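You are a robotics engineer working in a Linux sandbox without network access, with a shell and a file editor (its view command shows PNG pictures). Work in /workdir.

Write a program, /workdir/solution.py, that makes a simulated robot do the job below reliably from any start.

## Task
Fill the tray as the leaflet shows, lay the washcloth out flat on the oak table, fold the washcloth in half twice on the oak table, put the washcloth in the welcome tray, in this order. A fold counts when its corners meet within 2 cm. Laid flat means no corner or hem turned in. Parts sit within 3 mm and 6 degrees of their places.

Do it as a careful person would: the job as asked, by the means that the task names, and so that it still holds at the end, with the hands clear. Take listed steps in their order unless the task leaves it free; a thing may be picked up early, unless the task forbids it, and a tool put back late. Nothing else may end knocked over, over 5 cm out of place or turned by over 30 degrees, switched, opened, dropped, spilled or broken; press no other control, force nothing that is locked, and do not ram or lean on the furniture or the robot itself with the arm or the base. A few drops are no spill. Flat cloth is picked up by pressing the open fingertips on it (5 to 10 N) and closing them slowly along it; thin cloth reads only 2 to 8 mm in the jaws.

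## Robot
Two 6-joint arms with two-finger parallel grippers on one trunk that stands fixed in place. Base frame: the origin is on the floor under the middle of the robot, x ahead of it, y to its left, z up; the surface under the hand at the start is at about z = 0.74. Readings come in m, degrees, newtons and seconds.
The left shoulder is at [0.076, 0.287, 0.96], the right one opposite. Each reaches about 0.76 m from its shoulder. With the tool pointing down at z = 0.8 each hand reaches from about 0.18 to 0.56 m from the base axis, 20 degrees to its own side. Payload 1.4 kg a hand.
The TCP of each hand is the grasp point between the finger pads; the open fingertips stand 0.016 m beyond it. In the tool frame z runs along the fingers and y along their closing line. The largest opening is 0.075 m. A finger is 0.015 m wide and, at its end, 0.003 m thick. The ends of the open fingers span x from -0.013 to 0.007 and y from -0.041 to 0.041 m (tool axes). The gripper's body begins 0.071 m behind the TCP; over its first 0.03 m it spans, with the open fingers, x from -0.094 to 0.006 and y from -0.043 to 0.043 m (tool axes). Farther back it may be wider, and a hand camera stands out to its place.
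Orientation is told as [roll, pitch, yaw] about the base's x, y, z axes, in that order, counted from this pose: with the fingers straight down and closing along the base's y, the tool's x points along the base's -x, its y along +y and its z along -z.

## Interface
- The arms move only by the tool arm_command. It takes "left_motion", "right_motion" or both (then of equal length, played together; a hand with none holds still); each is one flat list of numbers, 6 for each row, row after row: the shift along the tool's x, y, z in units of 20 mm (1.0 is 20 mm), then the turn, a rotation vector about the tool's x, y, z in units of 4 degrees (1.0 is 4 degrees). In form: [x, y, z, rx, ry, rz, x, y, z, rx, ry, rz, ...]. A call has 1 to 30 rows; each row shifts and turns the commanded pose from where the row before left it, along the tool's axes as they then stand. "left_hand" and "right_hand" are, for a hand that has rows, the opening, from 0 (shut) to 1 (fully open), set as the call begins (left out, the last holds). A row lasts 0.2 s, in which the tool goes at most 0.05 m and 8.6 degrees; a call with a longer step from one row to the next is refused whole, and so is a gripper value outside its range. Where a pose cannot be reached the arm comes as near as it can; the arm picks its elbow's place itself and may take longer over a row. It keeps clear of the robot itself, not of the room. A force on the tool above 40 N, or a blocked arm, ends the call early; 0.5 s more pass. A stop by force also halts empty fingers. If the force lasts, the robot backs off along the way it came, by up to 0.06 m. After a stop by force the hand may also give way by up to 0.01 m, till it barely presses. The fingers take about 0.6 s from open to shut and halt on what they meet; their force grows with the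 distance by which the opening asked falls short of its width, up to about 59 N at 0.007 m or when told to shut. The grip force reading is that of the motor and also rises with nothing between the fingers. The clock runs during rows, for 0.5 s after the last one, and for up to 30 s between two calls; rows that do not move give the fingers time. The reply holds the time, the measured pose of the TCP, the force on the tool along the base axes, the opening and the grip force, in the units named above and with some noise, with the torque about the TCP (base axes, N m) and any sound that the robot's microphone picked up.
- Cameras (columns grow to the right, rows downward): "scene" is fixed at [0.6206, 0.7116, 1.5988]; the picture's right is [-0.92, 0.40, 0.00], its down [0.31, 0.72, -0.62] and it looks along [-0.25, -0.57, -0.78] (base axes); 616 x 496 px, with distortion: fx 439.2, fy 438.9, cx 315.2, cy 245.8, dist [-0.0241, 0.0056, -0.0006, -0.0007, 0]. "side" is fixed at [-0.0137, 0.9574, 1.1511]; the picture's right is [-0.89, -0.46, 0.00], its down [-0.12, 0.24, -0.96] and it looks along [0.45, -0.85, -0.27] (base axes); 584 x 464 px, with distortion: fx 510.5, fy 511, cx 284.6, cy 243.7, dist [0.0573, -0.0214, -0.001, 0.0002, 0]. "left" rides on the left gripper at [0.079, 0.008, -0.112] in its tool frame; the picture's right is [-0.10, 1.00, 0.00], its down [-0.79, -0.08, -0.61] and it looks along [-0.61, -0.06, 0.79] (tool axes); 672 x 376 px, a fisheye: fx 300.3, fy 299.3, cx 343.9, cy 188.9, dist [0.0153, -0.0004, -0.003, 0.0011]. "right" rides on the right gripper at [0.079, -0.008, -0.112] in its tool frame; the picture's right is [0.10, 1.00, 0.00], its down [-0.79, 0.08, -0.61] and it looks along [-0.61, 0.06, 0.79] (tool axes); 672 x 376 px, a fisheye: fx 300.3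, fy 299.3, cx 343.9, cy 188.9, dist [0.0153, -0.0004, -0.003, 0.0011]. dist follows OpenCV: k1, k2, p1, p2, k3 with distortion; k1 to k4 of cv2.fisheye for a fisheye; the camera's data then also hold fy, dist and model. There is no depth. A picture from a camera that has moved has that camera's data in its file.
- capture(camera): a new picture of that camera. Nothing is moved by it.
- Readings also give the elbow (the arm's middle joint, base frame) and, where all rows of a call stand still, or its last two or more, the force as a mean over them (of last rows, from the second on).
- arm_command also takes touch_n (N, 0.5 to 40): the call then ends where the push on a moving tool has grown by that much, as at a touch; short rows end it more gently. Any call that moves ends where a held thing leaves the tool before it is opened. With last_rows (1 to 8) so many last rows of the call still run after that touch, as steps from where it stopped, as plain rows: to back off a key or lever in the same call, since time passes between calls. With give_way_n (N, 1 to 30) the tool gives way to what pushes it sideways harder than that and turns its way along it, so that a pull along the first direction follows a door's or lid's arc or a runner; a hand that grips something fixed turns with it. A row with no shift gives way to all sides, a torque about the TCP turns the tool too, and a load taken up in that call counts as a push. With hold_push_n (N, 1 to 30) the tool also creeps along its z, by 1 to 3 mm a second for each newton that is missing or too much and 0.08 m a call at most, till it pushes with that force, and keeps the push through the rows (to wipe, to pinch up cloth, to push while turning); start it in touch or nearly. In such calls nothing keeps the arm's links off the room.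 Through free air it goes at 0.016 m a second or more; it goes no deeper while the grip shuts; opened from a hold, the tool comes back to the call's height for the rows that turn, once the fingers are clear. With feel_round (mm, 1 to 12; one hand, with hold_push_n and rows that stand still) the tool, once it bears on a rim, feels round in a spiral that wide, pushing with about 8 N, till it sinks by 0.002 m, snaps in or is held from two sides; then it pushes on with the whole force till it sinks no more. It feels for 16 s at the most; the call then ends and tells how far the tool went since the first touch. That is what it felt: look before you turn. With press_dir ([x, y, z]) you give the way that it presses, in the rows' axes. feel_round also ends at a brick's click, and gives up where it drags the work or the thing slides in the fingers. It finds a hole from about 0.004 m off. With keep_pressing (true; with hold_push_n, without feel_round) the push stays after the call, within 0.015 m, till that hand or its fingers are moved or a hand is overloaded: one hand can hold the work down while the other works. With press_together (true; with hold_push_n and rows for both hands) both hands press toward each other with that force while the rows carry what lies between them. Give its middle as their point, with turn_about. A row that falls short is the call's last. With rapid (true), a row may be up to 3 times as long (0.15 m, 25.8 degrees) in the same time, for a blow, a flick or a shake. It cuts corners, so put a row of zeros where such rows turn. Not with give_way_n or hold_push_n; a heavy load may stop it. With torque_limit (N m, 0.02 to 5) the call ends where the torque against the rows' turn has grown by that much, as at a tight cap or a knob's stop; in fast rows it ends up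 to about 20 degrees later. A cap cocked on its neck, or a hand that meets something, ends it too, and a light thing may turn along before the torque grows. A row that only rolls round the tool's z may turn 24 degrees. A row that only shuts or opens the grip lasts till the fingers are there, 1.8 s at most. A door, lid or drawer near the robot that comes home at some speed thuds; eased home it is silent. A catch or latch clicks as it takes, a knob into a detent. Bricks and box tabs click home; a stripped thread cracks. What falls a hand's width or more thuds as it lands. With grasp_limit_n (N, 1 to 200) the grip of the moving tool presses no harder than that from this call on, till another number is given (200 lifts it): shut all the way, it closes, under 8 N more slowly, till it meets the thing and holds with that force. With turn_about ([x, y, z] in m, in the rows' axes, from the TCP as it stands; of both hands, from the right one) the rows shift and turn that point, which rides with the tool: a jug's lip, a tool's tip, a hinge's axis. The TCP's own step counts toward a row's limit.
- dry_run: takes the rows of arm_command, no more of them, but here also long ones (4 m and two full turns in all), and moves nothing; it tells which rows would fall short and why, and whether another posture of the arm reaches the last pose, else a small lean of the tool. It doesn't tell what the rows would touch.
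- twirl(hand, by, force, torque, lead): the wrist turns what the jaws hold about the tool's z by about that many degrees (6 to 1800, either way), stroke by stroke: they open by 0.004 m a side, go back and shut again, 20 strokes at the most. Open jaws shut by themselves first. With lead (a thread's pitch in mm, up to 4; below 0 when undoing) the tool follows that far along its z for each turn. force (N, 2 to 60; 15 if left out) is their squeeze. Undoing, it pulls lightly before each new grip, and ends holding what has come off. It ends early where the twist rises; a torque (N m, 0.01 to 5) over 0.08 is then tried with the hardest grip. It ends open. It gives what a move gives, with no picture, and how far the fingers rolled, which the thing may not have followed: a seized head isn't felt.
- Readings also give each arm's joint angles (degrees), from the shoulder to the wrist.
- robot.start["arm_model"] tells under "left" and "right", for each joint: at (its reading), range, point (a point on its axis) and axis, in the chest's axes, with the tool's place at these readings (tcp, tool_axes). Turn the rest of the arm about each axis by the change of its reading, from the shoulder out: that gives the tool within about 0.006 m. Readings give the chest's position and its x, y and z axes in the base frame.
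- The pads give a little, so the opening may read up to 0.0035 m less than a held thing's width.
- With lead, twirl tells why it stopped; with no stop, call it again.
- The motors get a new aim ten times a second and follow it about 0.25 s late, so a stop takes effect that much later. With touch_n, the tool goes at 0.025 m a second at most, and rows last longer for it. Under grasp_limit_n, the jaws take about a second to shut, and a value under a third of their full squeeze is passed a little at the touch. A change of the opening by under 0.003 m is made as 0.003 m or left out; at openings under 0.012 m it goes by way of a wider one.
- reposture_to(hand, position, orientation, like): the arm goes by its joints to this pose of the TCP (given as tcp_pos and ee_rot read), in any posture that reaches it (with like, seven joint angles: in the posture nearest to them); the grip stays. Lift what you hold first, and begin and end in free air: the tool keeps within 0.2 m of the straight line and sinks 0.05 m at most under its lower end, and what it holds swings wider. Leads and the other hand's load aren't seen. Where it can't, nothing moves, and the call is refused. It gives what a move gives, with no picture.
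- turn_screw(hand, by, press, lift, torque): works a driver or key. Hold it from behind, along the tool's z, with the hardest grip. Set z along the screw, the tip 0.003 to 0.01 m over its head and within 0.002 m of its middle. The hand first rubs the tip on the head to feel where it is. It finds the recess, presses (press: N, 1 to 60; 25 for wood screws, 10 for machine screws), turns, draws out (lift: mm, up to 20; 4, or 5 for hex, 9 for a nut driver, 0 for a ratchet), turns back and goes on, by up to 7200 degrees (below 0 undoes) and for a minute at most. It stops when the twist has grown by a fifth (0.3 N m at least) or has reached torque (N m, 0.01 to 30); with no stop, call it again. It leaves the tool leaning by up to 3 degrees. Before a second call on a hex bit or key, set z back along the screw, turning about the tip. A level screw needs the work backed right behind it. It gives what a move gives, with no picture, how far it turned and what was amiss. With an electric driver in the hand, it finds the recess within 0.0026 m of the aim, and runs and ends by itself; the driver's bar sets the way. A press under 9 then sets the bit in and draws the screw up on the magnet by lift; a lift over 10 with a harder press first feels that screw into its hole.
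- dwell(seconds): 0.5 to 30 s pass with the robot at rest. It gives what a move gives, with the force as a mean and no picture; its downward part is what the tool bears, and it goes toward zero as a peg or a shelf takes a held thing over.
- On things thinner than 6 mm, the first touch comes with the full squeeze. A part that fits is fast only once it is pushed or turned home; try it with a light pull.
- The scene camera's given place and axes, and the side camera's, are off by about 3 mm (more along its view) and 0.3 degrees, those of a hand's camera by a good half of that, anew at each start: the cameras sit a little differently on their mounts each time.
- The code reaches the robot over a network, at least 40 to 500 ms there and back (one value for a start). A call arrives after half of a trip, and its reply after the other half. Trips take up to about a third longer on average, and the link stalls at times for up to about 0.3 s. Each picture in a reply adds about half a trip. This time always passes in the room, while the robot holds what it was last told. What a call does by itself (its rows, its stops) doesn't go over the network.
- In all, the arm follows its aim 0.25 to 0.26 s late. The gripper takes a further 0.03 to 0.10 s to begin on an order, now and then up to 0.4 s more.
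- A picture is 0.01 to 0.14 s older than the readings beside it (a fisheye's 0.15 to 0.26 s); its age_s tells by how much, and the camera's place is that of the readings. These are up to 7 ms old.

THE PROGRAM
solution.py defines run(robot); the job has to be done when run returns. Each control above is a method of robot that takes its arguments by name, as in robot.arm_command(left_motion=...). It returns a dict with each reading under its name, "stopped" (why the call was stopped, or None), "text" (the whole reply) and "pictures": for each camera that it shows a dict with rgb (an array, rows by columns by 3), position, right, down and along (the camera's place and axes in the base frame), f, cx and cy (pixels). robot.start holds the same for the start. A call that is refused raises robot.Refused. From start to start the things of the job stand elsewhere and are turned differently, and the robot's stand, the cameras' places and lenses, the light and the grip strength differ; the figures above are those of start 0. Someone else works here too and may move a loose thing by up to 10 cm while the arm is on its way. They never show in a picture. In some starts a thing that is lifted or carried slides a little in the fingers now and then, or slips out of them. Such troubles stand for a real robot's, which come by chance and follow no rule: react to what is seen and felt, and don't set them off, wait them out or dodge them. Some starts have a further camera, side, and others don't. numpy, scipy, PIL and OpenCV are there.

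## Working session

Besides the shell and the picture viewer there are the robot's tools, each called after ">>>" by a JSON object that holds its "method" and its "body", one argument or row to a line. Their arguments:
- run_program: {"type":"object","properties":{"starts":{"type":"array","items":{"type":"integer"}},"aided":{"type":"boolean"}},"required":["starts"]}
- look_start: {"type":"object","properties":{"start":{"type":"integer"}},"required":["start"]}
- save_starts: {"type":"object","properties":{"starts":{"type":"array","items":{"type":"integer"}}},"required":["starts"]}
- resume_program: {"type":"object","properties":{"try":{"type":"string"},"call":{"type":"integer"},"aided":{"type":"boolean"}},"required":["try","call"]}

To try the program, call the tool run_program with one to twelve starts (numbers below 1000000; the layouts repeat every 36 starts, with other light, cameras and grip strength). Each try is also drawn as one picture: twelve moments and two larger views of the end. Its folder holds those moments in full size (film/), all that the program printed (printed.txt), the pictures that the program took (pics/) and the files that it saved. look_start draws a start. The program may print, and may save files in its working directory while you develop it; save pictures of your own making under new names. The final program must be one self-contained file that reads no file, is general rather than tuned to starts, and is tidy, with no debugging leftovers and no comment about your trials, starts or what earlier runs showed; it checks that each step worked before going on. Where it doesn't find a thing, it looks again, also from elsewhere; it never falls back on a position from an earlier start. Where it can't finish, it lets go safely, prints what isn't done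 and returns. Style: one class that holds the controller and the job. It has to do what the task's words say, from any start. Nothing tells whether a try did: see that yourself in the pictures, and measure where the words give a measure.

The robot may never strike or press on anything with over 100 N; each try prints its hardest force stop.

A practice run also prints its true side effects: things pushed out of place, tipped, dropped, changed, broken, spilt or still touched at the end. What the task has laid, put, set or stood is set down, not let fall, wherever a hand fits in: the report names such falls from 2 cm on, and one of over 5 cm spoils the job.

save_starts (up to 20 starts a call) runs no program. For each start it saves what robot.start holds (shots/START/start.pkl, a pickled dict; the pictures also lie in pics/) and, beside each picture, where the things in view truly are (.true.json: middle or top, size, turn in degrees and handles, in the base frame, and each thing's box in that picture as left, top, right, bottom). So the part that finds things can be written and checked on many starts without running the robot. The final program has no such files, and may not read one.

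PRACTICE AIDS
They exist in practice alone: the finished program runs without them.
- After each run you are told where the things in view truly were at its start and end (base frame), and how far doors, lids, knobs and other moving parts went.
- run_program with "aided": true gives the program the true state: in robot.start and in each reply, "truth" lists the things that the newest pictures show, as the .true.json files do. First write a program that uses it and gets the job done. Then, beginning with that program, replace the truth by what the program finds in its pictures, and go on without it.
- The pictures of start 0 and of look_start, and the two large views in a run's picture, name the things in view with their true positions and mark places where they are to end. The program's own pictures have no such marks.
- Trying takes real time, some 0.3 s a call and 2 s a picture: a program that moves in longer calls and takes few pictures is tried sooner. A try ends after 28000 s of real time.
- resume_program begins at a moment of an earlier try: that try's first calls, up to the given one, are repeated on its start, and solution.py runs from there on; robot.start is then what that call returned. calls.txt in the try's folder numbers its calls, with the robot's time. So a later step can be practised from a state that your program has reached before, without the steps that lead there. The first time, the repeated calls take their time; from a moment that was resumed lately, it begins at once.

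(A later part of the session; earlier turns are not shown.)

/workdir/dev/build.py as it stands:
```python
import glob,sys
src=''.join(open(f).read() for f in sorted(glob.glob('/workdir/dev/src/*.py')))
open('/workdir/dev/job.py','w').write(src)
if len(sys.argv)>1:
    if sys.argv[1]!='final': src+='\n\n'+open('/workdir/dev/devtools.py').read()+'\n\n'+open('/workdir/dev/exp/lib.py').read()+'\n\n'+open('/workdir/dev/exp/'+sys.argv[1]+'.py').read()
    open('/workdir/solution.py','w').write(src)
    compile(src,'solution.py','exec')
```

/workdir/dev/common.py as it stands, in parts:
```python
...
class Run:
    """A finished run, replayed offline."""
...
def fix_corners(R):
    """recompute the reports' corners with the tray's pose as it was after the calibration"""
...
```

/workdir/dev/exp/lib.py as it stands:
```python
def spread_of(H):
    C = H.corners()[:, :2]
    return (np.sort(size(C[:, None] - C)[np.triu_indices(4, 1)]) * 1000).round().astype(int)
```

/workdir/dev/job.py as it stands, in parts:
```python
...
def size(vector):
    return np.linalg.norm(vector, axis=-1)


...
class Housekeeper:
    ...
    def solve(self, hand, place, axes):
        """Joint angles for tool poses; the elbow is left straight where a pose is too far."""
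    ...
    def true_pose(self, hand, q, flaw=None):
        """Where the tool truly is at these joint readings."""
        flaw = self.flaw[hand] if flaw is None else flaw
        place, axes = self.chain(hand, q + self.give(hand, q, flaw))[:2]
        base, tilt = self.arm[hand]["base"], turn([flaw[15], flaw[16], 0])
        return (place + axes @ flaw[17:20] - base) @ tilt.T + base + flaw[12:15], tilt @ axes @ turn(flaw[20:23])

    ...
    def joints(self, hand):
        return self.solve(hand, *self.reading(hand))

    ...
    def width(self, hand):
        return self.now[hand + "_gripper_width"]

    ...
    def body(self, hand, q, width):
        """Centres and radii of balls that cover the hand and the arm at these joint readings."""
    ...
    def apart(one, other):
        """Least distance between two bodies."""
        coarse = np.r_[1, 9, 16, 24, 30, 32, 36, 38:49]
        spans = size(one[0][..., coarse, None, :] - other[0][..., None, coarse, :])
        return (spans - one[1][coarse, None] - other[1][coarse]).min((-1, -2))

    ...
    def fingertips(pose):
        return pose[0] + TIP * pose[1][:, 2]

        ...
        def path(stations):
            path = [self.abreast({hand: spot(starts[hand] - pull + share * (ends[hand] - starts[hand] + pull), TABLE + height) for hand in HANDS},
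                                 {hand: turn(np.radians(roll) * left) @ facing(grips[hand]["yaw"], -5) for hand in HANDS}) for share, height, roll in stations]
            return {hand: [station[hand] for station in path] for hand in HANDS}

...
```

```bash
cd /workdir/dev; cat > t106.py <<'E'
import sys
from common import *
import job as jb
for a in sys.argv[1:]:
    name,lo,hi=a.split(':'); R=Run(name); H=R.H; fix_corners(R); print('==',a)
    for e in R.log:
        if int(lo)<=e['n']<=int(hi):
            if 'pose' in e:
                r=e['reply']; s=f"{e['n']} "
                for h in jb.HANDS:
                    if h+'_motion' in e['args']:
                        t=H.fingertips(e['pose'][h]); g=H.fingertips(H.true_pose(h,H.solve(h,*e['aim'][h])))
                        s+=f"{h[0]} {((t-[0,0,.74])*1000).round().astype(int)} lag {((g-t)*1000).round().astype(int)} z{(e['pose'][h][1][:,2]*100).round().astype(int)} F{np.round(r[h+'_ft_force']).astype(int)} w{r[h+'_gripper_width']*1000:.1f} | "
                print(s,r['stopped'] or '',[v[:90] for k,v in r.items() if 'out of reach' in k] or '')
            elif 'corners' in e: print(e['n'],((e['corners']-[0,0,.74])*1000).round().astype(int).tolist())
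E
python3 t106.py 051_start0:60:61 051_start17:103:104 051_start18:246:247 051_start9:116:117 051_start9:217:218 051_start22:157:159 051_start16:366:374 051_start1:319:327 051_start7:127:135
```

```text
== 051_start0:60:61
61 l [261 238  39] lag [0 0 0] z[   1   -9 -100] F[0 0 1] w12.0 | r [252  -8  33] lag [0 0 0] z[ -8 -15 -99] F[0 0 2] w12.4 |   ['row 5 (row 5: the arm would meet the other arm; short by 0.008 m and 0.0 degrees)']
== 051_start17:103:104
104 l [251 220  51] lag [0 0 0] z[-13  22 -97] F[0 0 2] w12.3 | r [257 -24  44] lag [0 0 0] z[   0    9 -100] F[ 0 -1  2] w11.6 |   ['row 4 (row 4: the arm would meet the other arm; short by 0.004 m and 0.0 degrees)']
== 051_start18:246:247
247 l [303 -69  36] lag [0 0 0] z[-27 -27 -92] F[0 0 0] w60.0 | r [515 -97  25] lag [0 0 0] z[-15  11 -98] F[-4 -2  0] w59.8 |   ['row 5 (row 5: the arm would meet the other arm; short by 0.01 m and 0.0 degrees)']
== 051_start9:116:117
117 l [268 195  70] lag [0 0 0] z[   1   -9 -100] F[-1 -1  1] w11.6 | r [257 -62  63] lag [0 0 0] z[ -5 -16 -99] F[3 2 1] w11.9 |   ['row 3 (row 3: the arm would meet the other arm; short by 0.008 m and 0.0 degrees)']
== 051_start9:217:218
218 l [258 179  77] lag [0 0 0] z[ -5  16 -99] F[0 0 1] w11.6 | r [257 -74  68] lag [0 0 0] z[   1    8 -100] F[0 0 0] w12.5 |   ['row 3 (row 3: the arm would meet the other arm; short by 0.016 m and 0.0 degrees)', 'row 3 (row 3: the arm would meet the other arm; short by 0.009 m and 0.0 degrees)']
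== 051_start22:157:159
158 [[301, -76, 5], [295, 200, 3], [576, 206, 6], [597, -87, 3]]
159 l [552 229 115] lag [0 0 0] z[ 10 -32 -94] F[-6  0 -1] w11.8 |   ['row 16 (row 16: the arm would meet the other arm; short by 0.01 m and 2.0 degrees)']
== 051_start16:366:374
366 r [ 246 -490  256] lag [1 1 2] z[ 11  -6 -99] F[ 1  0 -1] w75.0 |   
367 l [244 211  95] lag [ 20 -18  19] z[   0    1 -100] F[2 0 1] w33.2 |   
368 r [261 -76 115] lag [ 1  2 -1] z[   1    9 -100] F[-1 -3  0] w32.6 |   
371 l [249 208   1] lag [ 18 -19  13] z[   0    0 -100] F[-2 -1 14] w33.0 | r [262 -68  15] lag [ 0  1 -1] z[   0    9 -100] F[0 1 1] w32.6 |   
372 l [250 206   0] lag [ 24 -30   5] z[  -5    5 -100] F[-3  0 19] w33.0 | r [261 -69   1] lag [ -8  -6 -10] z[   0    9 -100] F[-1  0  7] w32.6 |   
373 l [258 204   0] lag [ 16 -28   6] z[  -1    5 -100] F[-1  0 17] w0.0 | r [261 -69   1] lag [ -8  -6 -10] z[   0    9 -100] F[1 0 7] w3.7 |   
374 l [255 208   2] lag [ 12 -18  16] z[   2    2 -100] F[ 0 -2  2] w0.0 | r [262 -69  15] lag [0 1 3] z[   0    9 -100] F[-1  0 -1] w3.6 |   
== 051_start1:319:327
319 [[602, 198, 3], [308, 210, 8], [304, -83, 5], [593, -99, 5]]
320 l [322 196 112] lag [-1  1  2] z[   0   -8 -100] F[ 4 -2 -1] w32.6 |   
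321 r [316 -75 113] lag [0 1 0] z[   0    9 -100] F[-2 -3  1] w32.9 |   
324 l [326 191  16] lag [-3 -1 -2] z[   1   -8 -100] F[-3  0  1] w32.6 | r [321 -60  17] lag [-1 -1 -3] z[   0    9 -100] F[-1 -2  1] w32.9 |   
325 l [322 190   0] lag [-11  -1  -8] z[   0   -9 -100] F[0 2 7] w32.6 | r [319 -60   1] lag [-10  -8 -14] z[   0    9 -100] F[ 1 -1  9] w32.9 |   
326 l [324 190   0] lag [-13   0  -8] z[   0   -9 -100] F[1 0 7] w0.0 | r [319 -60   1] lag [-10  -9 -14] z[   0    9 -100] F[-1  0  8] w5.2 |   
327 l [324 190  15] lag [0 0 0] z[   0   -8 -100] F[1 1 0] w0.0 | r [320 -60  15] lag [0 0 0] z[   0    9 -100] F[-1 -1  0] w4.8 |  stopped in row 4 (left hand): the held thing left the tool; the commanded pose is now the measured one 
== 051_start7:127:135
127 l [495 126  -3] lag [-10   0 -24] z[-16 -13 -98] F[-1  0  8] w4.2 | r [268 155   1] lag [-18 -33 -38] z[-25  41 -88] F[1 0 7] w4.3 |   
128 l [493 127  10] lag [14 -7  8] z[-16 -12 -98] F[-2  1 -1] w4.2 | r [267 152  17] lag [-11  -1   1] z[-25  43 -87] F[ 3  1 -1] w4.2 |   
129 l [498 123  44] lag [0 0 0] z[-15  -9 -98] F[-1  0  1] w4.2 | r [272 150  49] lag [0 0 0] z[  -3    6 -100] F[ 0 -2  0] w4.2 |   ['row 5 (row 5: the arm would meet the other arm; short by 0.008 m and 1.0 degrees)', 'row 5 (row 5: the arm would meet the other arm; short by 0.008 m and 6.0 degrees)']
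130 l [498 123  44] lag [0 0 0] z[-15  -9 -98] F[-2  0 -1] w4.2 | r [272 150  49] lag [0 0 0] z[  -3    6 -100] F[ 1 -2  0] w4.2 |   ['row 1 (row 1: the arm would meet the other arm; short by 0.004 m and 3.0 degrees)', 'row 1 (row 1: the arm would meet the other arm; short by 0.004 m and 6.0 degrees)']
131 l [498 123  42] lag [0 0 0] z[-15  -8 -98] F[-7  3  0] w4.2 | r [273 153  31] lag [0 0 0] z[  -9    2 -100] F[-2 -6  0] w4.2 |   ['row 1 (row 1: the arm would meet the other arm; short by 0.011 m and 2.0 degrees)']
132 l [508 120  44] lag [-11   2  -2] z[-12  -8 -99] F[-1  0 -1] w59.5 | r [261 148  27] lag [12  5  4] z[-14   0 -99] F[-1  0  1] w60.0 |   
133 l [508 119  97] lag [0 0 0] z[ -7 -13 -99] F[ 2 -1  0] w59.5 | r [259 149  80] lag [0 0 0] z[-22   3 -97] F[ 0 -1 -1] w60.0 |   ['row 6 (row 6: the arm would meet the other arm; short by 0.009 m and 0.0 degrees)']
134 r [258 150  98] lag [0 0 0] z[-22   8 -97] F[1 2 0] w60.0 |   ['row 2 (row 2: the arm would meet the other arm; short by 0.014 m and 2.0 degrees)']
135 r [274 120 113] lag [0 1 1] z[-22  17 -96] F[4 5 0] w60.0 |   
```

```bash
cd /workdir/dev; python3 build.py >/dev/null; cat > t107.py <<'E'
import sys
from common import *
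import job as jb
# 1. first large free-air lags; 2. own clearance at the robot's "other arm" stops
for d in sorted(sum([glob.glob(f'/workdir/runs/{a}_*') for a in sys.argv[1].split(',')],[])):
    if not os.path.exists(d+'/log.pkl'): continue
    R=Run(os.path.basename(d)); H=R.H; off={h:0 for h in jb.HANDS}; last=None
    for e in R.log:
        r=e.get('reply') or {}
        if e['kind']!='arm_command' or not r: continue
        H.now=r; why=r['stopped'] or next((v for k,v in r.items() if 'out of reach' in k),None)
        if why and 'other arm' in why:
            B=[H.body(h,H.joints(h),H.width(h)) for h in jb.HANDS]
            S=jb.size(B[0][0][:,None]-B[1][0])-B[0][1][:,None]-B[1][1]; i,j=np.unravel_index(S.argmin(),S.shape)
            print(R.name,e['n'],e.get('tag'),'apart %.0f full %.0f'%(H.apart(*B)*1000,S.min()*1000),i,j)
        if why: last=(e['n'],[k[:5] for k in e['args'] if 'motion' in k],[k[:5] for k in r if 'out of reach' in k],why[:150])
        if 'aim' in e:
            for h in jb.HANDS:
                if h+'_motion' in e['args'] and r[h+'_tcp_pos'][2]>.86:
                    lag=jb.size(e['aim'][h][0]-r[h+'_tcp_pos'])*1000
                    if lag>15 and off[h]<15 and r[h+'_gripper_width']>.02: print('   DESYNC',R.name,e['n'],h,round(lag),last)
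                    if r[h+'_gripper_width']>.02: off[h]=lag
E
python3 t107.py 042,049,051
```

```text
   DESYNC 042_start20 418 right 25 (417, ['right'], ['right'], "row 1 (row 1: the arm can't take that pose from this posture; short by 0.0 m and 3.0 degrees)")
042_start27 427 seat soap apart 84 full 65 26 32
042_start27 428 seat soap apart 87 full 67 26 32
042_start32 503 flatten apart 57 full 52 30 29
   DESYNC 049_start0 235 right 16 (205, ['right'], [], "stopped in row 3 (right hand): the force on the tool changed by as much as was asked; the commanded pose now lies on the row's line, as far along as t")
   DESYNC 049_start12 151 right 17 None
049_start2 287 flatten apart 51 full 50 30 29
   DESYNC 049_start7 534 right 21 (533, ['right'], ['right'], "row 1 (row 1: the arm can't take that pose from this posture; short by 0.0 m and 3.0 degrees)")
   DESYNC 049_start7 568 right 22 (533, ['right'], ['right'], "row 1 (row 1: the arm can't take that pose from this posture; short by 0.0 m and 3.0 degrees)")
   DESYNC 049_start7 576 right 22 (533, ['right'], ['right'], "row 1 (row 1: the arm can't take that pose from this posture; short by 0.0 m and 3.0 degrees)")
051_start0 61 flatten apart 52 full 52 32 32
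051_start11 81 flatten apart -21 full -21 48 46
051_start11 83 flatten apart -17 full -17 48 45
051_start11 85 flatten apart -6 full -6 48 45
051_start11 86 flatten apart -7 full -7 48 45
   DESYNC 051_start11 136 right 27 (130, ['left_', 'right'], ['right'], "row 1 (row 1: the arm would meet the robot's body; short by 0.002 m and 5.0 degrees)")
   DESYNC 051_start11 156 right 25 (130, ['left_', 'right'], ['right'], "row 1 (row 1: the arm would meet the robot's body; short by 0.002 m and 5.0 degrees)")
   DESYNC 051_start11 163 right 28 (130, ['left_', 'right'], ['right'], "row 1 (row 1: the arm would meet the robot's body; short by 0.002 m and 5.0 degrees)")
   DESYNC 051_start11 181 right 25 (130, ['left_', 'right'], ['right'], "row 1 (row 1: the arm would meet the robot's body; short by 0.002 m and 5.0 degrees)")
   DESYNC 051_start11 212 right 27 (130, ['left_', 'right'], ['right'], "row 1 (row 1: the arm would meet the robot's body; short by 0.002 m and 5.0 degrees)")
   DESYNC 051_start11 231 right 26 (130, ['left_', 'right'], ['right'], "row 1 (row 1: the arm would meet the robot's body; short by 0.002 m and 5.0 degrees)")
   DESYNC 051_start11 250 right 24 (130, ['left_', 'right'], ['right'], "row 1 (row 1: the arm would meet the robot's body; short by 0.002 m and 5.0 degrees)")
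   DESYNC 051_start11 259 right 25 (130, ['left_', 'right'], ['right'], "row 1 (row 1: the arm would meet the robot's body; short by 0.002 m and 5.0 degrees)")
   DESYNC 051_start11 281 right 27 (130, ['left_', 'right'], ['right'], "row 1 (row 1: the arm would meet the robot's body; short by 0.002 m and 5.0 degrees)")
   DESYNC 051_start16 195 left 26 (193, ['left_'], ['left '], "row 1 (row 1: the arm can't take that pose from this posture; short by 0.0 m and 3.0 degrees)")
051_start17 104 flatten apart 41 full 41 30 30
051_start18 205 flatten apart -4 full -4 45 48
051_start18 206 flatten apart -7 full -7 45 48
051_start18 247 flatten apart 48 full 43 30 14
051_start18 251 flatten apart 38 full 37 30 14
051_start18 252 flatten apart 38 full 37 30 14
051_start18 253 flatten apart 38 full 37 30 14
051_start18 254 flatten apart 38 full 37 30 14
051_start18 255 flatten apart 38 full 37 30 14
051_start18 256 flatten apart 38 full 37 30 14
   DESYNC 051_start2 352 right 25 (338, ['left_', 'right'], ['right'], "row 3 (row 3: the arm would meet the robot's body; short by 0.006 m and 1.0 degrees)")
   DESYNC 051_start2 359 right 25 (338, ['left_', 'right'], ['right'], "row 3 (row 3: the arm would meet the robot's body; short by 0.006 m and 1.0 degrees)")
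   DESYNC 051_start2 381 left 24 (338, ['left_', 'right'], ['right'], "row 3 (row 3: the arm would meet the robot's body; short by 0.006 m and 1.0 degrees)")
   DESYNC 051_start2 382 right 26 (338, ['left_', 'right'], ['right'], "row 3 (row 3: the arm would meet the robot's body; short by 0.006 m and 1.0 degrees)")
   DESYNC 051_start2 391 right 25 (338, ['left_', 'right'], ['right'], "row 3 (row 3: the arm would meet the robot's body; short by 0.006 m and 1.0 degrees)")
   DESYNC 051_start2 404 left 26 (338, ['left_', 'right'], ['right'], "row 3 (row 3: the arm would meet the robot's body; short by 0.006 m and 1.0 degrees)")
   DESYNC 051_start2 422 right 27 (338, ['left_', 'right'], ['right'], "row 3 (row 3: the arm would meet the robot's body; short by 0.006 m and 1.0 degrees)")
   DESYNC 051_start2 437 right 26 (338, ['left_', 'right'], ['right'], "row 3 (row 3: the arm would meet the robot's body; short by 0.006 m and 1.0 degrees)")
   DESYNC 051_start2 441 left 21 (338, ['left_', 'right'], ['right'], "row 3 (row 3: the arm would meet the robot's body; short by 0.006 m and 1.0 degrees)")
   DESYNC 051_start2 445 right 30 (338, ['left_', 'right'], ['right'], "row 3 (row 3: the arm would meet the robot's body; short by 0.006 m and 1.0 degrees)")
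   DESYNC 051_start2 453 left 21 (338, ['left_', 'right'], ['right'], "row 3 (row 3: the arm would meet the robot's body; short by 0.006 m and 1.0 degrees)")
   DESYNC 051_start2 473 right 15 (338, ['left_', 'right'], ['right'], "row 3 (row 3: the arm would meet the robot's body; short by 0.006 m and 1.0 degrees)")
051_start22 159 flatten apart 68 full 68 44 40
051_start22 161 flatten apart 69 full 69 44 40
051_start22 162 flatten apart 69 full 69 44 40
051_start22 164 flatten apart 68 full 68 44 40
   DESYNC 051_start22 504 right 27 (502, ['right'], ['right'], "row 1 (row 1: the arm can't take that pose from this posture; short by 0.0 m and 3.0 degrees)")
051_start7 129 flatten apart -6 full -6 45 48
051_start7 130 flatten apart -6 full -6 45 48
051_start7 131 flatten apart -14 full -14 45 48
051_start7 133 flatten apart -15 full -15 45 48
051_start7 134 flatten apart -15 full -15 45 48
051_start7 136 flatten apart 35 full 35 47 48
051_start9 117 flatten apart 60 full 59 31 32
051_start9 218 flatten apart 54 full 51 30 31
```

```bash
cd /workdir/dev; cat > t108.py <<'E'
import sys
from common import *
import job as jb
for a in sys.argv[1:]:
    name,n=a.split(':'); R=Run(name); n=int(n)
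    for e in R.log:
        if n-1<=e['n']<=n+2 and e['kind']=='arm_command':
            r=e['reply']
            print(e['n'],{k:(len(v)//6 if 'motion' in k else v) for k,v in e['args'].items()},[(h[0],((e['aim'][h][0]-r[h+'_tcp_pos'])*1000).round().tolist()) for h in jb.HANDS if 'aim' in e])
            if e['n']==n: print([l for l in r['text'].splitlines() if not l.startswith(('left_','right_','chest','t:'))])
E
python3 t108.py 051_start16:193 051_start2:338 049_start0:205; python3 - <<'E'
import pickle,glob,collections,re
c=collections.Counter()
for d in glob.glob('/workdir/runs/04[29]_*')+glob.glob('/workdir/runs/051_*'):
    for e in pickle.load(open(d+'/log.pkl','rb'))['log']:
        r=e.get('reply') or {}
        for k,v in r.items():
            if 'out of reach' in k or (k=='stopped' and v): c[re.sub(r'[-\d.]+|left|right','#',k+': '+v)[:330]]+=1
for k,v in c.most_common(): print(v,k)
E
```

```text
192 {'left_motion': 9} [('l', [-8.0, 10.0, -10.0]), ('r', [-1.0, 2.0, 1.0])]
193 {'left_hand': 0.8, 'left_motion': 1} [('l', [0.0, 0.0, 0.0]), ('r', [-1.0, 2.0, 1.0])]
["left hand out of reach, approached as far as the arm can: row 1 (row 1: the arm can't take that pose from this posture; short by 0.0 m and 3.0 degrees)", "left joints allow a turn about the tool's z of: [180.0, -60.0]"]
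194 {'left_motion': 7} [('l', [9.0, -11.0, 21.0]), ('r', [-1.0, 2.0, 1.0])]
195 {'left_motion': 1} [('l', [8.0, -12.0, 21.0]), ('r', [-1.0, 2.0, 0.0])]
337 {'left_motion': 6, 'right_motion': 6} [('l', [-3.0, -1.0, -3.0]), ('r', [0.0, -3.0, -5.0])]
338 {'left_motion': 4, 'right_motion': 4} [('l', [0.0, 0.0, 0.0]), ('r', [0.0, 0.0, 0.0])]
["right hand out of reach, approached as far as the arm can: row 3 (row 3: the arm would meet the robot's body; short by 0.006 m and 1.0 degrees)", "left joints allow a turn about the tool's z of: [20.0, -220.0]", "right joints allow a turn about the tool's z of: [20.0, 0.0]"]
339 {'grasp_limit_n': 200, 'left_hand': 0.0, 'right_hand': 0.0, 'left_motion': 2, 'right_motion': 2} [('l', [3.0, -1.0, -0.0]), ('r', [-2.0, 1.0, -0.0])]
340 {'left_motion': 4, 'right_motion': 4} [('l', [11.0, -2.0, 19.0]), ('r', [-1.0, 3.0, 15.0])]
204 {'hold_push_n': 4, 'press_dir': [0.6104347650039276, -0.007126819744017465, 0.7920344728071727], 'right_motion': 12} [('l', [2.0, -2.0, -2.0]), ('r', [2.0, -0.0, 20.0])]
205 {'touch_n': 0.5, 'right_motion': 26} [('l', [2.0, -2.0, -3.0]), ('r', [0.0, 0.0, 0.0])]
["right joints allow a turn about the tool's z of: [130.0, -50.0]", "stopped in row 3 (right hand): the force on the tool changed by as much as was asked; the commanded pose now lies on the row's line, as far along as the tool got"]
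207 {'right_motion': 1} [('l', [2.0, -2.0, -3.0]), ('r', [-0.0, -0.0, 0.0])]
36 # hand out of reach, approached as far as the arm can: row # (row #: the arm would meet the other arm; short by # m and # degrees)
16 stopped: stopped in row # (# hand): the force on the tool changed by as much as was asked; the commanded pose now lies on the row's line, as far along as the tool got
9 stopped: stopped in row # (# hand): the held thing # the tool; the commanded pose is now the measured one
7 # hand out of reach, approached as far as the arm can: row # (row #: the arm can't take that pose from this posture; short by # m and # degrees)
5 # hand out of reach, approached as far as the arm can: row # (row #: the arm would meet the robot's body; short by # m and # degrees)
4 stopped: stopped in row # (# hand): the force on the tool passed its limit at # N (the readings are from after the stop); the commanded pose is now the measured one
2 stopped: stopped in row # (# hand): it sank and bears again, or is held from two sides; the commanded pose is now the measured one
```

```bash
cd /workdir/dev; wc -l src/*.py; cat src/a_head.py src/b_arm.py
```

```text
   175 src/a_head.py
   242 src/b_arm.py
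   266 src/c_sight.py
   223 src/d_plan.py
    14 src/e_reach.py
   254 src/f_find.py
   643 src/g_parts.py
   590 src/h_cloth.py
    79 src/i_job.py
  2486 total
"""Fill the welcome tray as its leaflet shows, then flatten, fold and stow the washcloth."""
import contextlib
import itertools

import cv2
import numpy as np
from scipy import ndimage, optimize
from scipy.spatial.transform import Rotation

HANDS = ("left", "right")
OTHER = {"left": "right", "right": "left"}
JOINTS = [0, 1, 3, 4, 5, 6]          # the six real joints among the seven readings
STIFFNESS = np.array([80.0, 80, 80, 10, 10, 10])  # of the joints, N m per radian
RUN_UP = np.radians([1, 1.6, 1.8, -3.4, 1, 1])     # how far they all turn on the last stretch to an exact pose
UP = np.array([0.0, 0.0, 1.0])
TABLE = 0.74                         # height of the table top
CLUTTER = 0.085                      # nothing loose on it stands higher
JAW = 0.075                          # largest opening
PLATE = (0.16, 0.433, 0.861)         # front, half width and top of the plate that carries the arms
TIP = 0.016                          # fingertips beyond the TCP
RELEASE = 0.004                      # how far each finger opens to let a part go
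VASE_HEIGHT = 0.048
GLOSS = 0.002                        # by how much the vase's mirroring wall makes it seem farther in the jaws
CLOTH = 0.297                        # side of the washcloth
STEP = 0.002                         # fineness of its outlines
MARKED = 0.5                         # how much a mark stands out from its rim at the least, as a logarithm
SURE, FAIR = 0.5, 0.3                # how well an outline has to match when found and when followed

# The tray, in its own frame: origin under its middle, x toward the row of holes.
TRAY_HALF = (0.150, 0.105)
TRAY_TOP = 0.022
BAY = (-0.047, 0.0965, 0.0987)       # x of the middle, half sizes
BAY_FLOOR = 0.006
RECESS = (0.0746, 0.0169, 0.0267)
HOLE_X, HOLE_R = 0.122, 0.0151
HOLE_Y = (0.0700, 0.0231, -0.0238, -0.0701)

# What an arm's readings may be off by: joint zeros, give under gravity, play, base and hand offsets.
FLAW_MEAN = np.r_[np.zeros(6), 0.001, 0.0003, 0.012, 0.012, 0.002, 0.001, 0, 0, -0.005, 0, -0.014, np.zeros(6)]
FLAW_SPREAD = np.r_[0.015, 0.015, 0.015, 0.045, 0.035, 0.04, 0.0003, 0.0005, 0.006, 0.006, 0.002, 0.001,
                    0.012, 0.005, 0.004, 0.005, 0.007, 0.0015, 0.0015, 0.002, 0.003, 0.003, 0.003]

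# The hand's shape in its tool frame: points on a finger (y from its pad) and balls (x, y, z, radius).
FINGER = np.array([[0, 0, 0.016], [0, 0.003, 0.016], [0.007, 0.004, 0.009], [-0.013, 0.003, 0.007], [0.008, 0, -0.005],
                   [0.008, 0.007, -0.02], [-0.012, 0.006, -0.01], [-0.033, 0.005, -0.02], [-0.033, 0, -0.02],
                   [0.009, 0.016, -0.043], [-0.02, 0.01, -0.04], [-0.05, 0.008, -0.043], [0.01, 0.026, -0.066],
                   [-0.04, 0.02, -0.066], [-0.088, 0.005, -0.06]])
BALLS = np.array([[x, y, -0.089, 0.02] for x in (-0.076, -0.044, -0.012) for y in (-0.025, 0, 0.025)]
                 + [[-0.044, 0, -0.13, 0.035], [-0.044, 0, -0.17, 0.042], [0.01, 0, -0.125, 0.012],
                    [0.045, 0, -0.125, 0.012], [0.09, 0, -0.122, 0.025]])
GUARD = 0.004 + np.repeat([0, 0.027, 0.01, 0, -0.008], [30, 9, 2, 3, 5])  # what the robot keeps between these and its body


def turn(vector):
    """Rotation matrix (or matrices) of a rotation vector in radians."""
    return Rotation.from_rotvec(vector).as_matrix()


def twist(matrix):
    """Rotation vector of a rotation matrix."""
    return Rotation.from_matrix(matrix).as_rotvec()


def facing(yaw, pitch=0.0, roll=0.0):
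    """Tool axes for angles in degrees; a pitch below zero points the fingers forward."""
    angles = np.stack(np.broadcast_arrays(roll, pitch, yaw), -1)
    return Rotation.from_euler("xyz", angles, degrees=True).as_matrix() * [-1, 1, -1]


def unit(vector):
    vector = np.asarray(vector, float)
    return vector / (np.linalg.norm(vector, axis=-1, keepdims=True) + 1e-12)


def size(vector):
    return np.linalg.norm(vector, axis=-1)


def heading(vector):
    """Direction of a vector in the table's plane, in degrees."""
    return np.degrees(np.arctan2(vector[1], vector[0]))


def toward(degrees):
    """Level unit vector of a heading."""
    angle = np.radians(degrees)
    return np.stack([np.cos(angle), np.sin(angle), 0 * angle], -1)


def wrap(degrees, period=360):
    return (degrees + period / 2) % period - period / 2


def spot(xy, z):
    return np.array([xy[0], xy[1], z])


def ramp(value, low, high):
    return np.clip((value - low) / (high - low), 0, 1)


def enclosed(outline):
    """Area inside a level outline, above zero if it runs counterclockwise."""
    x, y = outline[:, 0], outline[:, 1]
    return (x @ np.roll(y, -1) - y @ np.roll(x, -1)) / 2


def shape(profile, balls, grip, square=False, crown=None, mark=None):
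    """A mesh of stacked rings from rows (z, half length, half width, tinted up to the next row), all in mm.

    balls cover the part; grip is the height at which it is held; crown is the radius and the heights of an
    untinted head that may hide the rest; mark is the height and radius of a round spot on top, and the tint it lacks.
    """
    rows = np.concatenate([np.linspace(a, [*b[:3], a[3]], int(size(np.subtract(a, b)[:3]) / 6) + 1, endpoint=False)
                           for a, b in zip(profile, profile[1:])] + [profile[-1:]])
    circle = toward(np.arange(32) * 11.25)
    ring = np.clip(circle * 2 ** 0.5, -1, 1) if square else circle
    mesh = ring * rows[:, None, [1, 2, 0]] + rows[:, :1, None] * UP
    head = None if crown is None else np.concatenate([circle * crown[0] + z * UP for z in crown[1:]]) / 1000
    return dict(mesh=mesh / 1000, tinted=rows[:-1, 3] > 0, balls=np.array(balls) / 1000, grip=grip / 1000,
                crown=head, square=square, mark=mark and (mark[0] / 1000, mark[1] / 1000, mark[2]))


FLASK = shape([(0, 0, 0, 1), (0, 14.5, 14.5, 1), (0.6, 15, 15, 1), (22.4, 15, 15, 0), (47, 15, 15, 1), (56, 15, 15, 1),
               (61, 12.8, 12.8, 1), (64, 9.5, 9.5, 0)],
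              [(0, 0, 12, 15), (0, 0, 30, 15), (0, 0, 48, 15), (0, 0, 69, 10)], 48, crown=(9.5, 64, 78))
VASE = shape([(0, 0, 0, 1), (0, 12.5, 12.5, 1), (2.5, 15, 15, 1), (48, 15, 15, 1), (48, 0, 0, 1)],
             [(0, 0, 12, 15), (0, 0, 34, 15)], 37, mark=(48, 4.8, 2))
FLOWER = shape([(0, 0, 0, 1), (0, 2.5, 2.5, 1), (51, 2.5, 2.5, 1), (54, 5.5, 5.5, 1), (62, 5.5, 5.5, 0)],
               [(0, 0, 5, 4), (0, 0, 20, 4), (0, 0, 35, 4), (0, 0, 60, 20)], 64, crown=(18, 62, 66), mark=(64.5, 3.1, 1))
SOAP = shape([(0, 0, 0, 1), (0, 23.5, 13.5, 1), (2.5, 25.7, 15.7, 1), (21.5, 25.7, 15.7, 1), (24, 23.5, 13.5, 1), (24, 0, 0, 1)],
             [(-11, 0, 8, 18), (11, 0, 8, 18)], 17, square=True)
BLOCK = shape([(0, 0, 0, 1), (0, 22, 22, 1), (28, 22, 22, 1), (28, 0, 0, 1)],
              [(x, y, 14, 14) for x in (-10, 10) for y in (-10, 10)], 20, square=True, mark=(28, 3, 2))

# Each part with the mix of redness, blueness and brightness that sets it off, and its seat in the tray.
PARTS = {
    "yellow flask": dict(FLASK, mix=(-0.5, -1, 0), seat=(HOLE_X, HOLE_Y[0], BAY_FLOOR), rim=TRAY_TOP),
    "pink flask": dict(FLASK, mix=(1, 1, 0), seat=(HOLE_X, HOLE_Y[1], BAY_FLOOR), rim=TRAY_TOP),
    "blue flask": dict(FLASK, mix=(-1, 0.6, -0.2), seat=(HOLE_X, HOLE_Y[2], BAY_FLOOR), rim=TRAY_TOP),
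    "vase": dict(VASE, mix=(-0.8, 0, -0.6), seat=(HOLE_X, HOLE_Y[3], BAY_FLOOR), rim=TRAY_TOP),
    "flower": dict(FLOWER, mix=(-1, -0.4, 0), seat=(HOLE_X, HOLE_Y[3], BAY_FLOOR + 0.012), rim=BAY_FLOOR + VASE_HEIGHT),
    "soap": dict(SOAP, mix=(-1.5, -1, 0), seat=(RECESS[0], 0, 0.012), rim=TRAY_TOP),
    "block": dict(BLOCK, mix=None),
}
ORDER = [name for name, part in PARTS.items() if "seat" in part]


class Housekeeper:
    """Controller of the two arms, their sight, and the job."""

    def __init__(self, robot):
        self.robot = robot
        self.now = robot.start
        self.arm = {h: self.read_arm(h) for h in HANDS}
        self.flaw = {h: FLAW_MEAN.copy() for h in HANDS}
        self.aim = {h: self.reading(h) for h in HANDS}
        self.mount = {h: self.read_mount(h) for h in HANDS}
        self.dice = np.random.default_rng(0)
        self.last_moved = None
        self.busy = set()
        self.shunned = {hand: [] for hand in HANDS}
        self.backdrop = 1.0
        self.tray = None
        self.sightings = []
        self.things = {}
        self.oak = {}
        self.seated = []
        self.load = None
        self.clues = []
        self.blind = []
        self.edge = self.site = self.home = None
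        self.folded = False
        self.doubled = []
        self.patience = 12

    # ------------------------------------------------------------------ kinematics

    def read_arm(self, hand):
        """Link lengths and joint ranges from the robot's description of an arm."""
        model = self.robot.start["arm_model"][hand]
        chest = np.array(self.robot.start["chest position"])
        at = np.radians(model["at"])[JOINTS]
        point = np.array(model["point"])[JOINTS] + chest
        roll_axis = unit(model["axis"][6])
        wrist = point[5] + roll_axis * ((point[4] - point[5]) @ roll_axis)
        forearm = point[3] - point[2]
        return dict(
            side=1 if hand == "right" else -1, range=np.radians(model["range"])[JOINTS],
            base=spot(point[0], point[1, 2]), lead=size(point[1, :2] - point[0, :2]),
            upper=size(point[2] - point[1]), fore=size(forearm), link=size(wrist - point[3]),
            kink=at[1] + at[2] - np.arctan2(size(forearm[:2]), forearm[2]),
            wrist=np.array(model["tool_axes"]) @ (wrist - chest - model["tcp"]))

    def read_mount(self, hand):
        """Place and axes of a hand's camera in its tool frame."""
        picture = self.robot.start["pictures"][hand]
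        place, axes = self.reading(hand)
        return axes.T @ (picture["position"] - place), axes.T @ self.given_axes(picture)

    def reading(self, hand):
        roll, pitch, yaw = self.now[hand + "_ee_rot"]
        return np.array(self.now[hand + "_tcp_pos"]), facing(yaw, pitch, roll)

    def chain(self, hand, q):
        """Tool place, tool axes and the points shoulder, elbow, forearm's end and wrist."""
        arm = self.arm[hand]
        q = np.moveaxis(np.asarray(q), -1, 0)[..., None]
        swing = np.degrees(arm["side"] * q[0, ..., 0])
        out, across = toward(swing), toward(swing + 90)
        slope = q[1] + q[2] + q[3]
        shoulder = arm["base"] + arm["lead"] * out
        elbow = shoulder + arm["upper"] * (np.sin(q[1]) * out + np.cos(q[1]) * UP)
        bend = q[1] + q[2] - arm["kink"]
        end = elbow + arm["fore"] * (np.sin(bend) * out + np.cos(bend) * UP)
        link = np.sin(slope) * out + np.cos(slope) * UP
        back = np.cos(slope) * out - np.sin(slope) * UP
        lean, roll = arm["side"] * (np.pi / 2 - q[4]), arm["side"] * q[5]
        beside = np.cos(lean) * across - np.sin(lean) * link
        axes = np.stack([np.cos(roll) * back + np.sin(roll) * beside, np.cos(roll) * beside - np.sin(roll) * back,
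                         np.cos(lean) * link + np.sin(lean) * across], -1)
        wrist = end + arm["link"] * link
        return wrist - axes @ arm["wrist"], axes, (shoulder, elbow, end, wrist), (out, across, back)

    def solve(self, hand, place, axes):
        """Joint angles for tool poses; the elbow is left straight where a pose is too far."""
        arm = self.arm[hand]
        reach = place + axes @ arm["wrist"] - arm["base"]
        swing = np.arctan2(reach[..., 1], reach[..., 0])
        out, across = toward(np.degrees(swing)), toward(np.degrees(swing) + 90)
        along = axes[..., 2]
        slope = np.arctan2((along * out).sum(-1), along[..., 2]) % (2 * np.pi)
        r = size(reach[..., :2]) - arm["lead"] - arm["link"] * np.sin(slope)
        z = reach[..., 2] - arm["link"] * np.cos(slope)
        upper, fore = arm["upper"], arm["fore"]
        bend = np.arccos(np.clip((r * r + z * z - upper ** 2 - fore ** 2) / (2 * upper * fore), -1, 1))
        lift = np.arctan2(r, z) - np.arctan2(fore * np.sin(bend), upper + fore * np.cos(bend))
        ahead = np.sin(slope)[..., None] * UP - np.cos(slope)[..., None] * out
        lean = np.arcsin(np.clip((along * across).sum(-1), -1, 1))
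        roll = np.arctan2((axes[..., 1] * ahead).sum(-1), -(axes[..., 0] * ahead).sum(-1))
        side = arm["side"]
        return np.stack([side * swing, lift, bend + arm["kink"], slope - lift - bend - arm["kink"],
                         np.pi / 2 - side * lean, side * roll], -1)

    def slack(self, hand, q):
        """Degrees to the nearest joint limit or to a straight elbow."""
        arm = self.arm[hand]
        room = np.minimum(q - arm["range"][:, 0], arm["range"][:, 1] - q).min(-1)
        return np.degrees(np.minimum(room, (q[..., 2] - arm["kink"] - 0.1) / 2))

    def within_range(self, hand, q):
        low, high = self.arm[hand]["range"].T
        return np.clip(q, np.maximum(low + 0.005, np.where(np.arange(6) == 2, self.arm[hand]["kink"] + 0.11, -9)), high - 0.005)

    def give(self, hand, q, flaw):
        """How far each joint truly stands from its reading."""
        place, axes, (shoulder, elbow, end, wrist), (out, across, back) = self.chain(hand, q)
        grip = place + axes @ [-0.035, 0, -0.1]
        masses = [(1.47, (shoulder + elbow) / 2), (0.98, (elbow + end) / 2), (0.87, (end + 3 * wrist) / 4), (0.75, grip)]
        load = [9.8 * sum(m * ((c - pivot) * out).sum(-1) for m, c in masses[k:])
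                for k, pivot in enumerate((shoulder, elbow, end))]
        load.append(self.arm[hand]["side"] * (back * np.cross(grip - wrist, -7.35 * UP)).sum(-1))
        load = np.stack(load, -1)
        error = np.zeros(np.shape(q)) + flaw[:6]
        error[..., 1:5] += flaw[6:10] * load
        error[..., 3:5] += flaw[10:12] * np.tanh(load[..., 2:] / 0.05)
        return error

    def true_pose(self, hand, q, flaw=None):
        """Where the tool truly is at these joint readings."""
        flaw = self.flaw[hand] if flaw is None else flaw
        place, axes = self.chain(hand, q + self.give(hand, q, flaw))[:2]
        base, tilt = self.arm[hand]["base"], turn([flaw[15], flaw[16], 0])
        return (place + axes @ flaw[17:20] - base) @ tilt.T + base + flaw[12:15], tilt @ axes @ turn(flaw[20:23])

    def joints_for(self, hand, place, axes):
        """Joint readings at which the tool truly has this pose."""
        flaw = self.flaw[hand]
        base, tilt = self.arm[hand]["base"], turn([flaw[15], flaw[16], 0])
        axes = tilt.T @ axes @ turn(flaw[20:23]).T
        q = self.solve(hand, (place - base - flaw[12:15]) @ tilt + base - axes @ flaw[17:20], axes)
        readings = q - self.give(hand, q - flaw[:6], flaw)
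        straight = q[..., 2] < self.arm[hand]["kink"] + 0.02
        readings[..., 2] = np.where(straight, self.arm[hand]["kink"], readings[..., 2])
        return readings

    def joints(self, hand):
        return self.solve(hand, *self.reading(hand))

    def pose(self, hand):
        """True pose of the tool now."""
        return self.true_pose(hand, self.joints(hand))

    def goal(self, hand):
        """True pose that the tool is commanded to."""
        return self.true_pose(hand, self.solve(hand, *self.aim[hand]))

    def width(self, hand):
        return self.now[hand + "_gripper_width"]

    # ------------------------------------------------------------------ motion

    @contextlib.contextmanager
    def attempt(self, remedy):
        """A piece of work after whose failure the remedy is applied, so that it can be tried again."""
        try:
            yield
        except RuntimeError as trouble:
            self.say("TROUBLE", trouble)
            for _ in range(2):
                with contextlib.suppress(RuntimeError):
                    return remedy()

    @contextlib.contextmanager
    def at_work(self, hands):
        """A while in which these hands stay where they are, and neither make way nor go to look."""
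        self.busy = set(hands)
        try:
            yield
        finally:
            self.busy = set()

    @staticmethod
    def strides(places, axes, step, degrees):
        """How many rows of this length and turn it takes from each pose to the next."""
        spins = np.degrees(size(twist(axes[1:] @ axes[:-1].transpose(0, 2, 1))))
        return np.maximum(size(np.diff(places, axis=0)) / step, spins / degrees)

    @staticmethod
    def resample(marks, stations, track, **options):
        return np.stack([np.interp(marks, stations, column, **options) for column in track.T], 1)

    def play(self, tracks, grip=None, **options):
        """Run joint tracks of one or both hands as rows; returns why it stopped early, if it did."""
        count, strides, poses = max(len(track) for track in tracks.values()), [], {}
        tracks = {hand: np.vstack([self.solve(hand, *self.aim[hand]), track] + [track[-1]] * (count - len(track))) for hand, track in tracks.items()}
        for hand, track in tracks.items():
            self.last_moved = hand
            if self.slack(hand, track[-1]) < 0:
                raise RuntimeError(f"a pose is beyond the {hand} arm")
            strides.append(self.strides(*self.chain(hand, track)[:2], 0.046, 8))
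        marks = np.concatenate([k + np.linspace(0, 1, int(stride) + 2)[1:] for k, stride in enumerate(np.max(strides, 0))])
        for hand, track in tracks.items():
            poses[hand] = list(zip(*self.chain(hand, self.resample(marks, np.arange(count + 1), track))[:2]))
        for hand, width in (grip or {}).items():
            options[hand + "_hand"] = float(np.clip(width / JAW, 0, 1))
        for first in range(0, len(marks), 30):
            aim = dict(self.aim)
            for hand in tracks:
                rows = []
                for place, axes in poses[hand][first:first + 30]:
                    was, old = aim[hand]
                    rows += [*(old.T @ (place - was) / 0.02), *(np.degrees(twist(old.T @ axes)) / 4)]
                    aim[hand] = place, axes
                options[hand + "_motion"] = [round(float(value), 5) for value in rows]
            try:
                self.now, self.aim = self.robot.arm_command(**options), aim
            except self.robot.Refused as refusal:
                raise RuntimeError(f"a move was refused: {refusal}") from refusal
            why = self.now["stopped"] or next((text for key, text in self.now.items() if "out of reach" in key), None)
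            for hand in tracks:
                if any(key.startswith(hand + " hand out of reach") for key in self.now):
                    self.shunned[hand].append(self.solve(hand, *self.aim[hand]))
                if why:
                    self.aim[hand] = self.reading(hand)
            if why:
                return why
        return None

    def lines(self, paths, step, stray):
        """Joint tracks that take one or both tools, in step, on straight lines through true poses, or within stray of them."""
        was = {hand: self.goal(hand) for hand in paths}
        tracks = {hand: [] for hand in paths}
        for leg in zip(*paths.values()):
            shifts = {hand: (np.asarray(place, float) - was[hand][0], twist(was[hand][1].T @ (was[hand][1] if axes is None else axes)))
                      for hand, (place, axes) in zip(paths, leg)}
            count = max(max(size(shift) / step, np.degrees(size(spin)) / min(7.5, 400 * step)) for shift, spin in shifts.values())
            share = np.linspace(0, 1, int(count) + 2)[1:, None]
            for hand, (shift, spin) in shifts.items():
                places, turns = was[hand][0] + share * shift, was[hand][1] @ turn(share * spin)
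                tracks[hand].append(self.within_range(hand, self.joints_for(hand, places, turns)))
                if size(self.true_pose(hand, tracks[hand][-1])[0] - places).max() > stray:
                    raise RuntimeError(f"a straight move is beyond the {hand} arm")
                was[hand] = places[-1], turns[-1]
        return {hand: np.concatenate(track) for hand, track in tracks.items()}

    def glide(self, paths, step=0.03, grip=None, rest=0, stray=0.012, **options):
        """Straight moves of one or both tools through lists of true poses."""
        tracks = self.lines(paths, step, stray)
        for hand, track in tracks.items():
            tracks[hand] = np.concatenate([track] + [track[-1:]] * rest)
        return self.play(tracks, None if grip is None else dict.fromkeys(paths, grip), **options)

    def move(self, hand, place, axes=None, step=0.03, **options):
        return self.glide({hand: [(place, axes)]}, step, **options)

    def hold_still(self, hands, rows=1, width=None, **options):
        """Rows without a move, for the jaws or for pressing."""
        tracks = {hand: np.array([self.within_range(hand, self.solve(hand, *self.aim[hand]))] * rows) for hand in hands}
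        return self.play(tracks, None if width is None else dict.fromkeys(hands, width), **options)

    def settle(self, hand, place, axes, within=0.0007, tries=5):
        """Shift the command until the tool is read to be at a place in spite of the joints' friction."""
        for _ in range(tries):
            miss = place - self.pose(hand)[0]
            if size(miss[:2]) < within and abs(miss[2]) < 2.5 * within:
                return
            aim = self.goal(hand)[0]
            if size(aim + miss - place) > 0.012:
                return
            self.steer(hand, [(aim + 0.4 * miss, axes), (aim + 0.8 * miss, axes)])

    def steer(self, hand, path, step=0.03, **options):
        """Straight moves of one tool, which nothing is expected to stop."""
        why = self.glide({hand: path}, step, **options)
        if why:
            raise RuntimeError(f"the {hand} arm was stopped: {why}")
```

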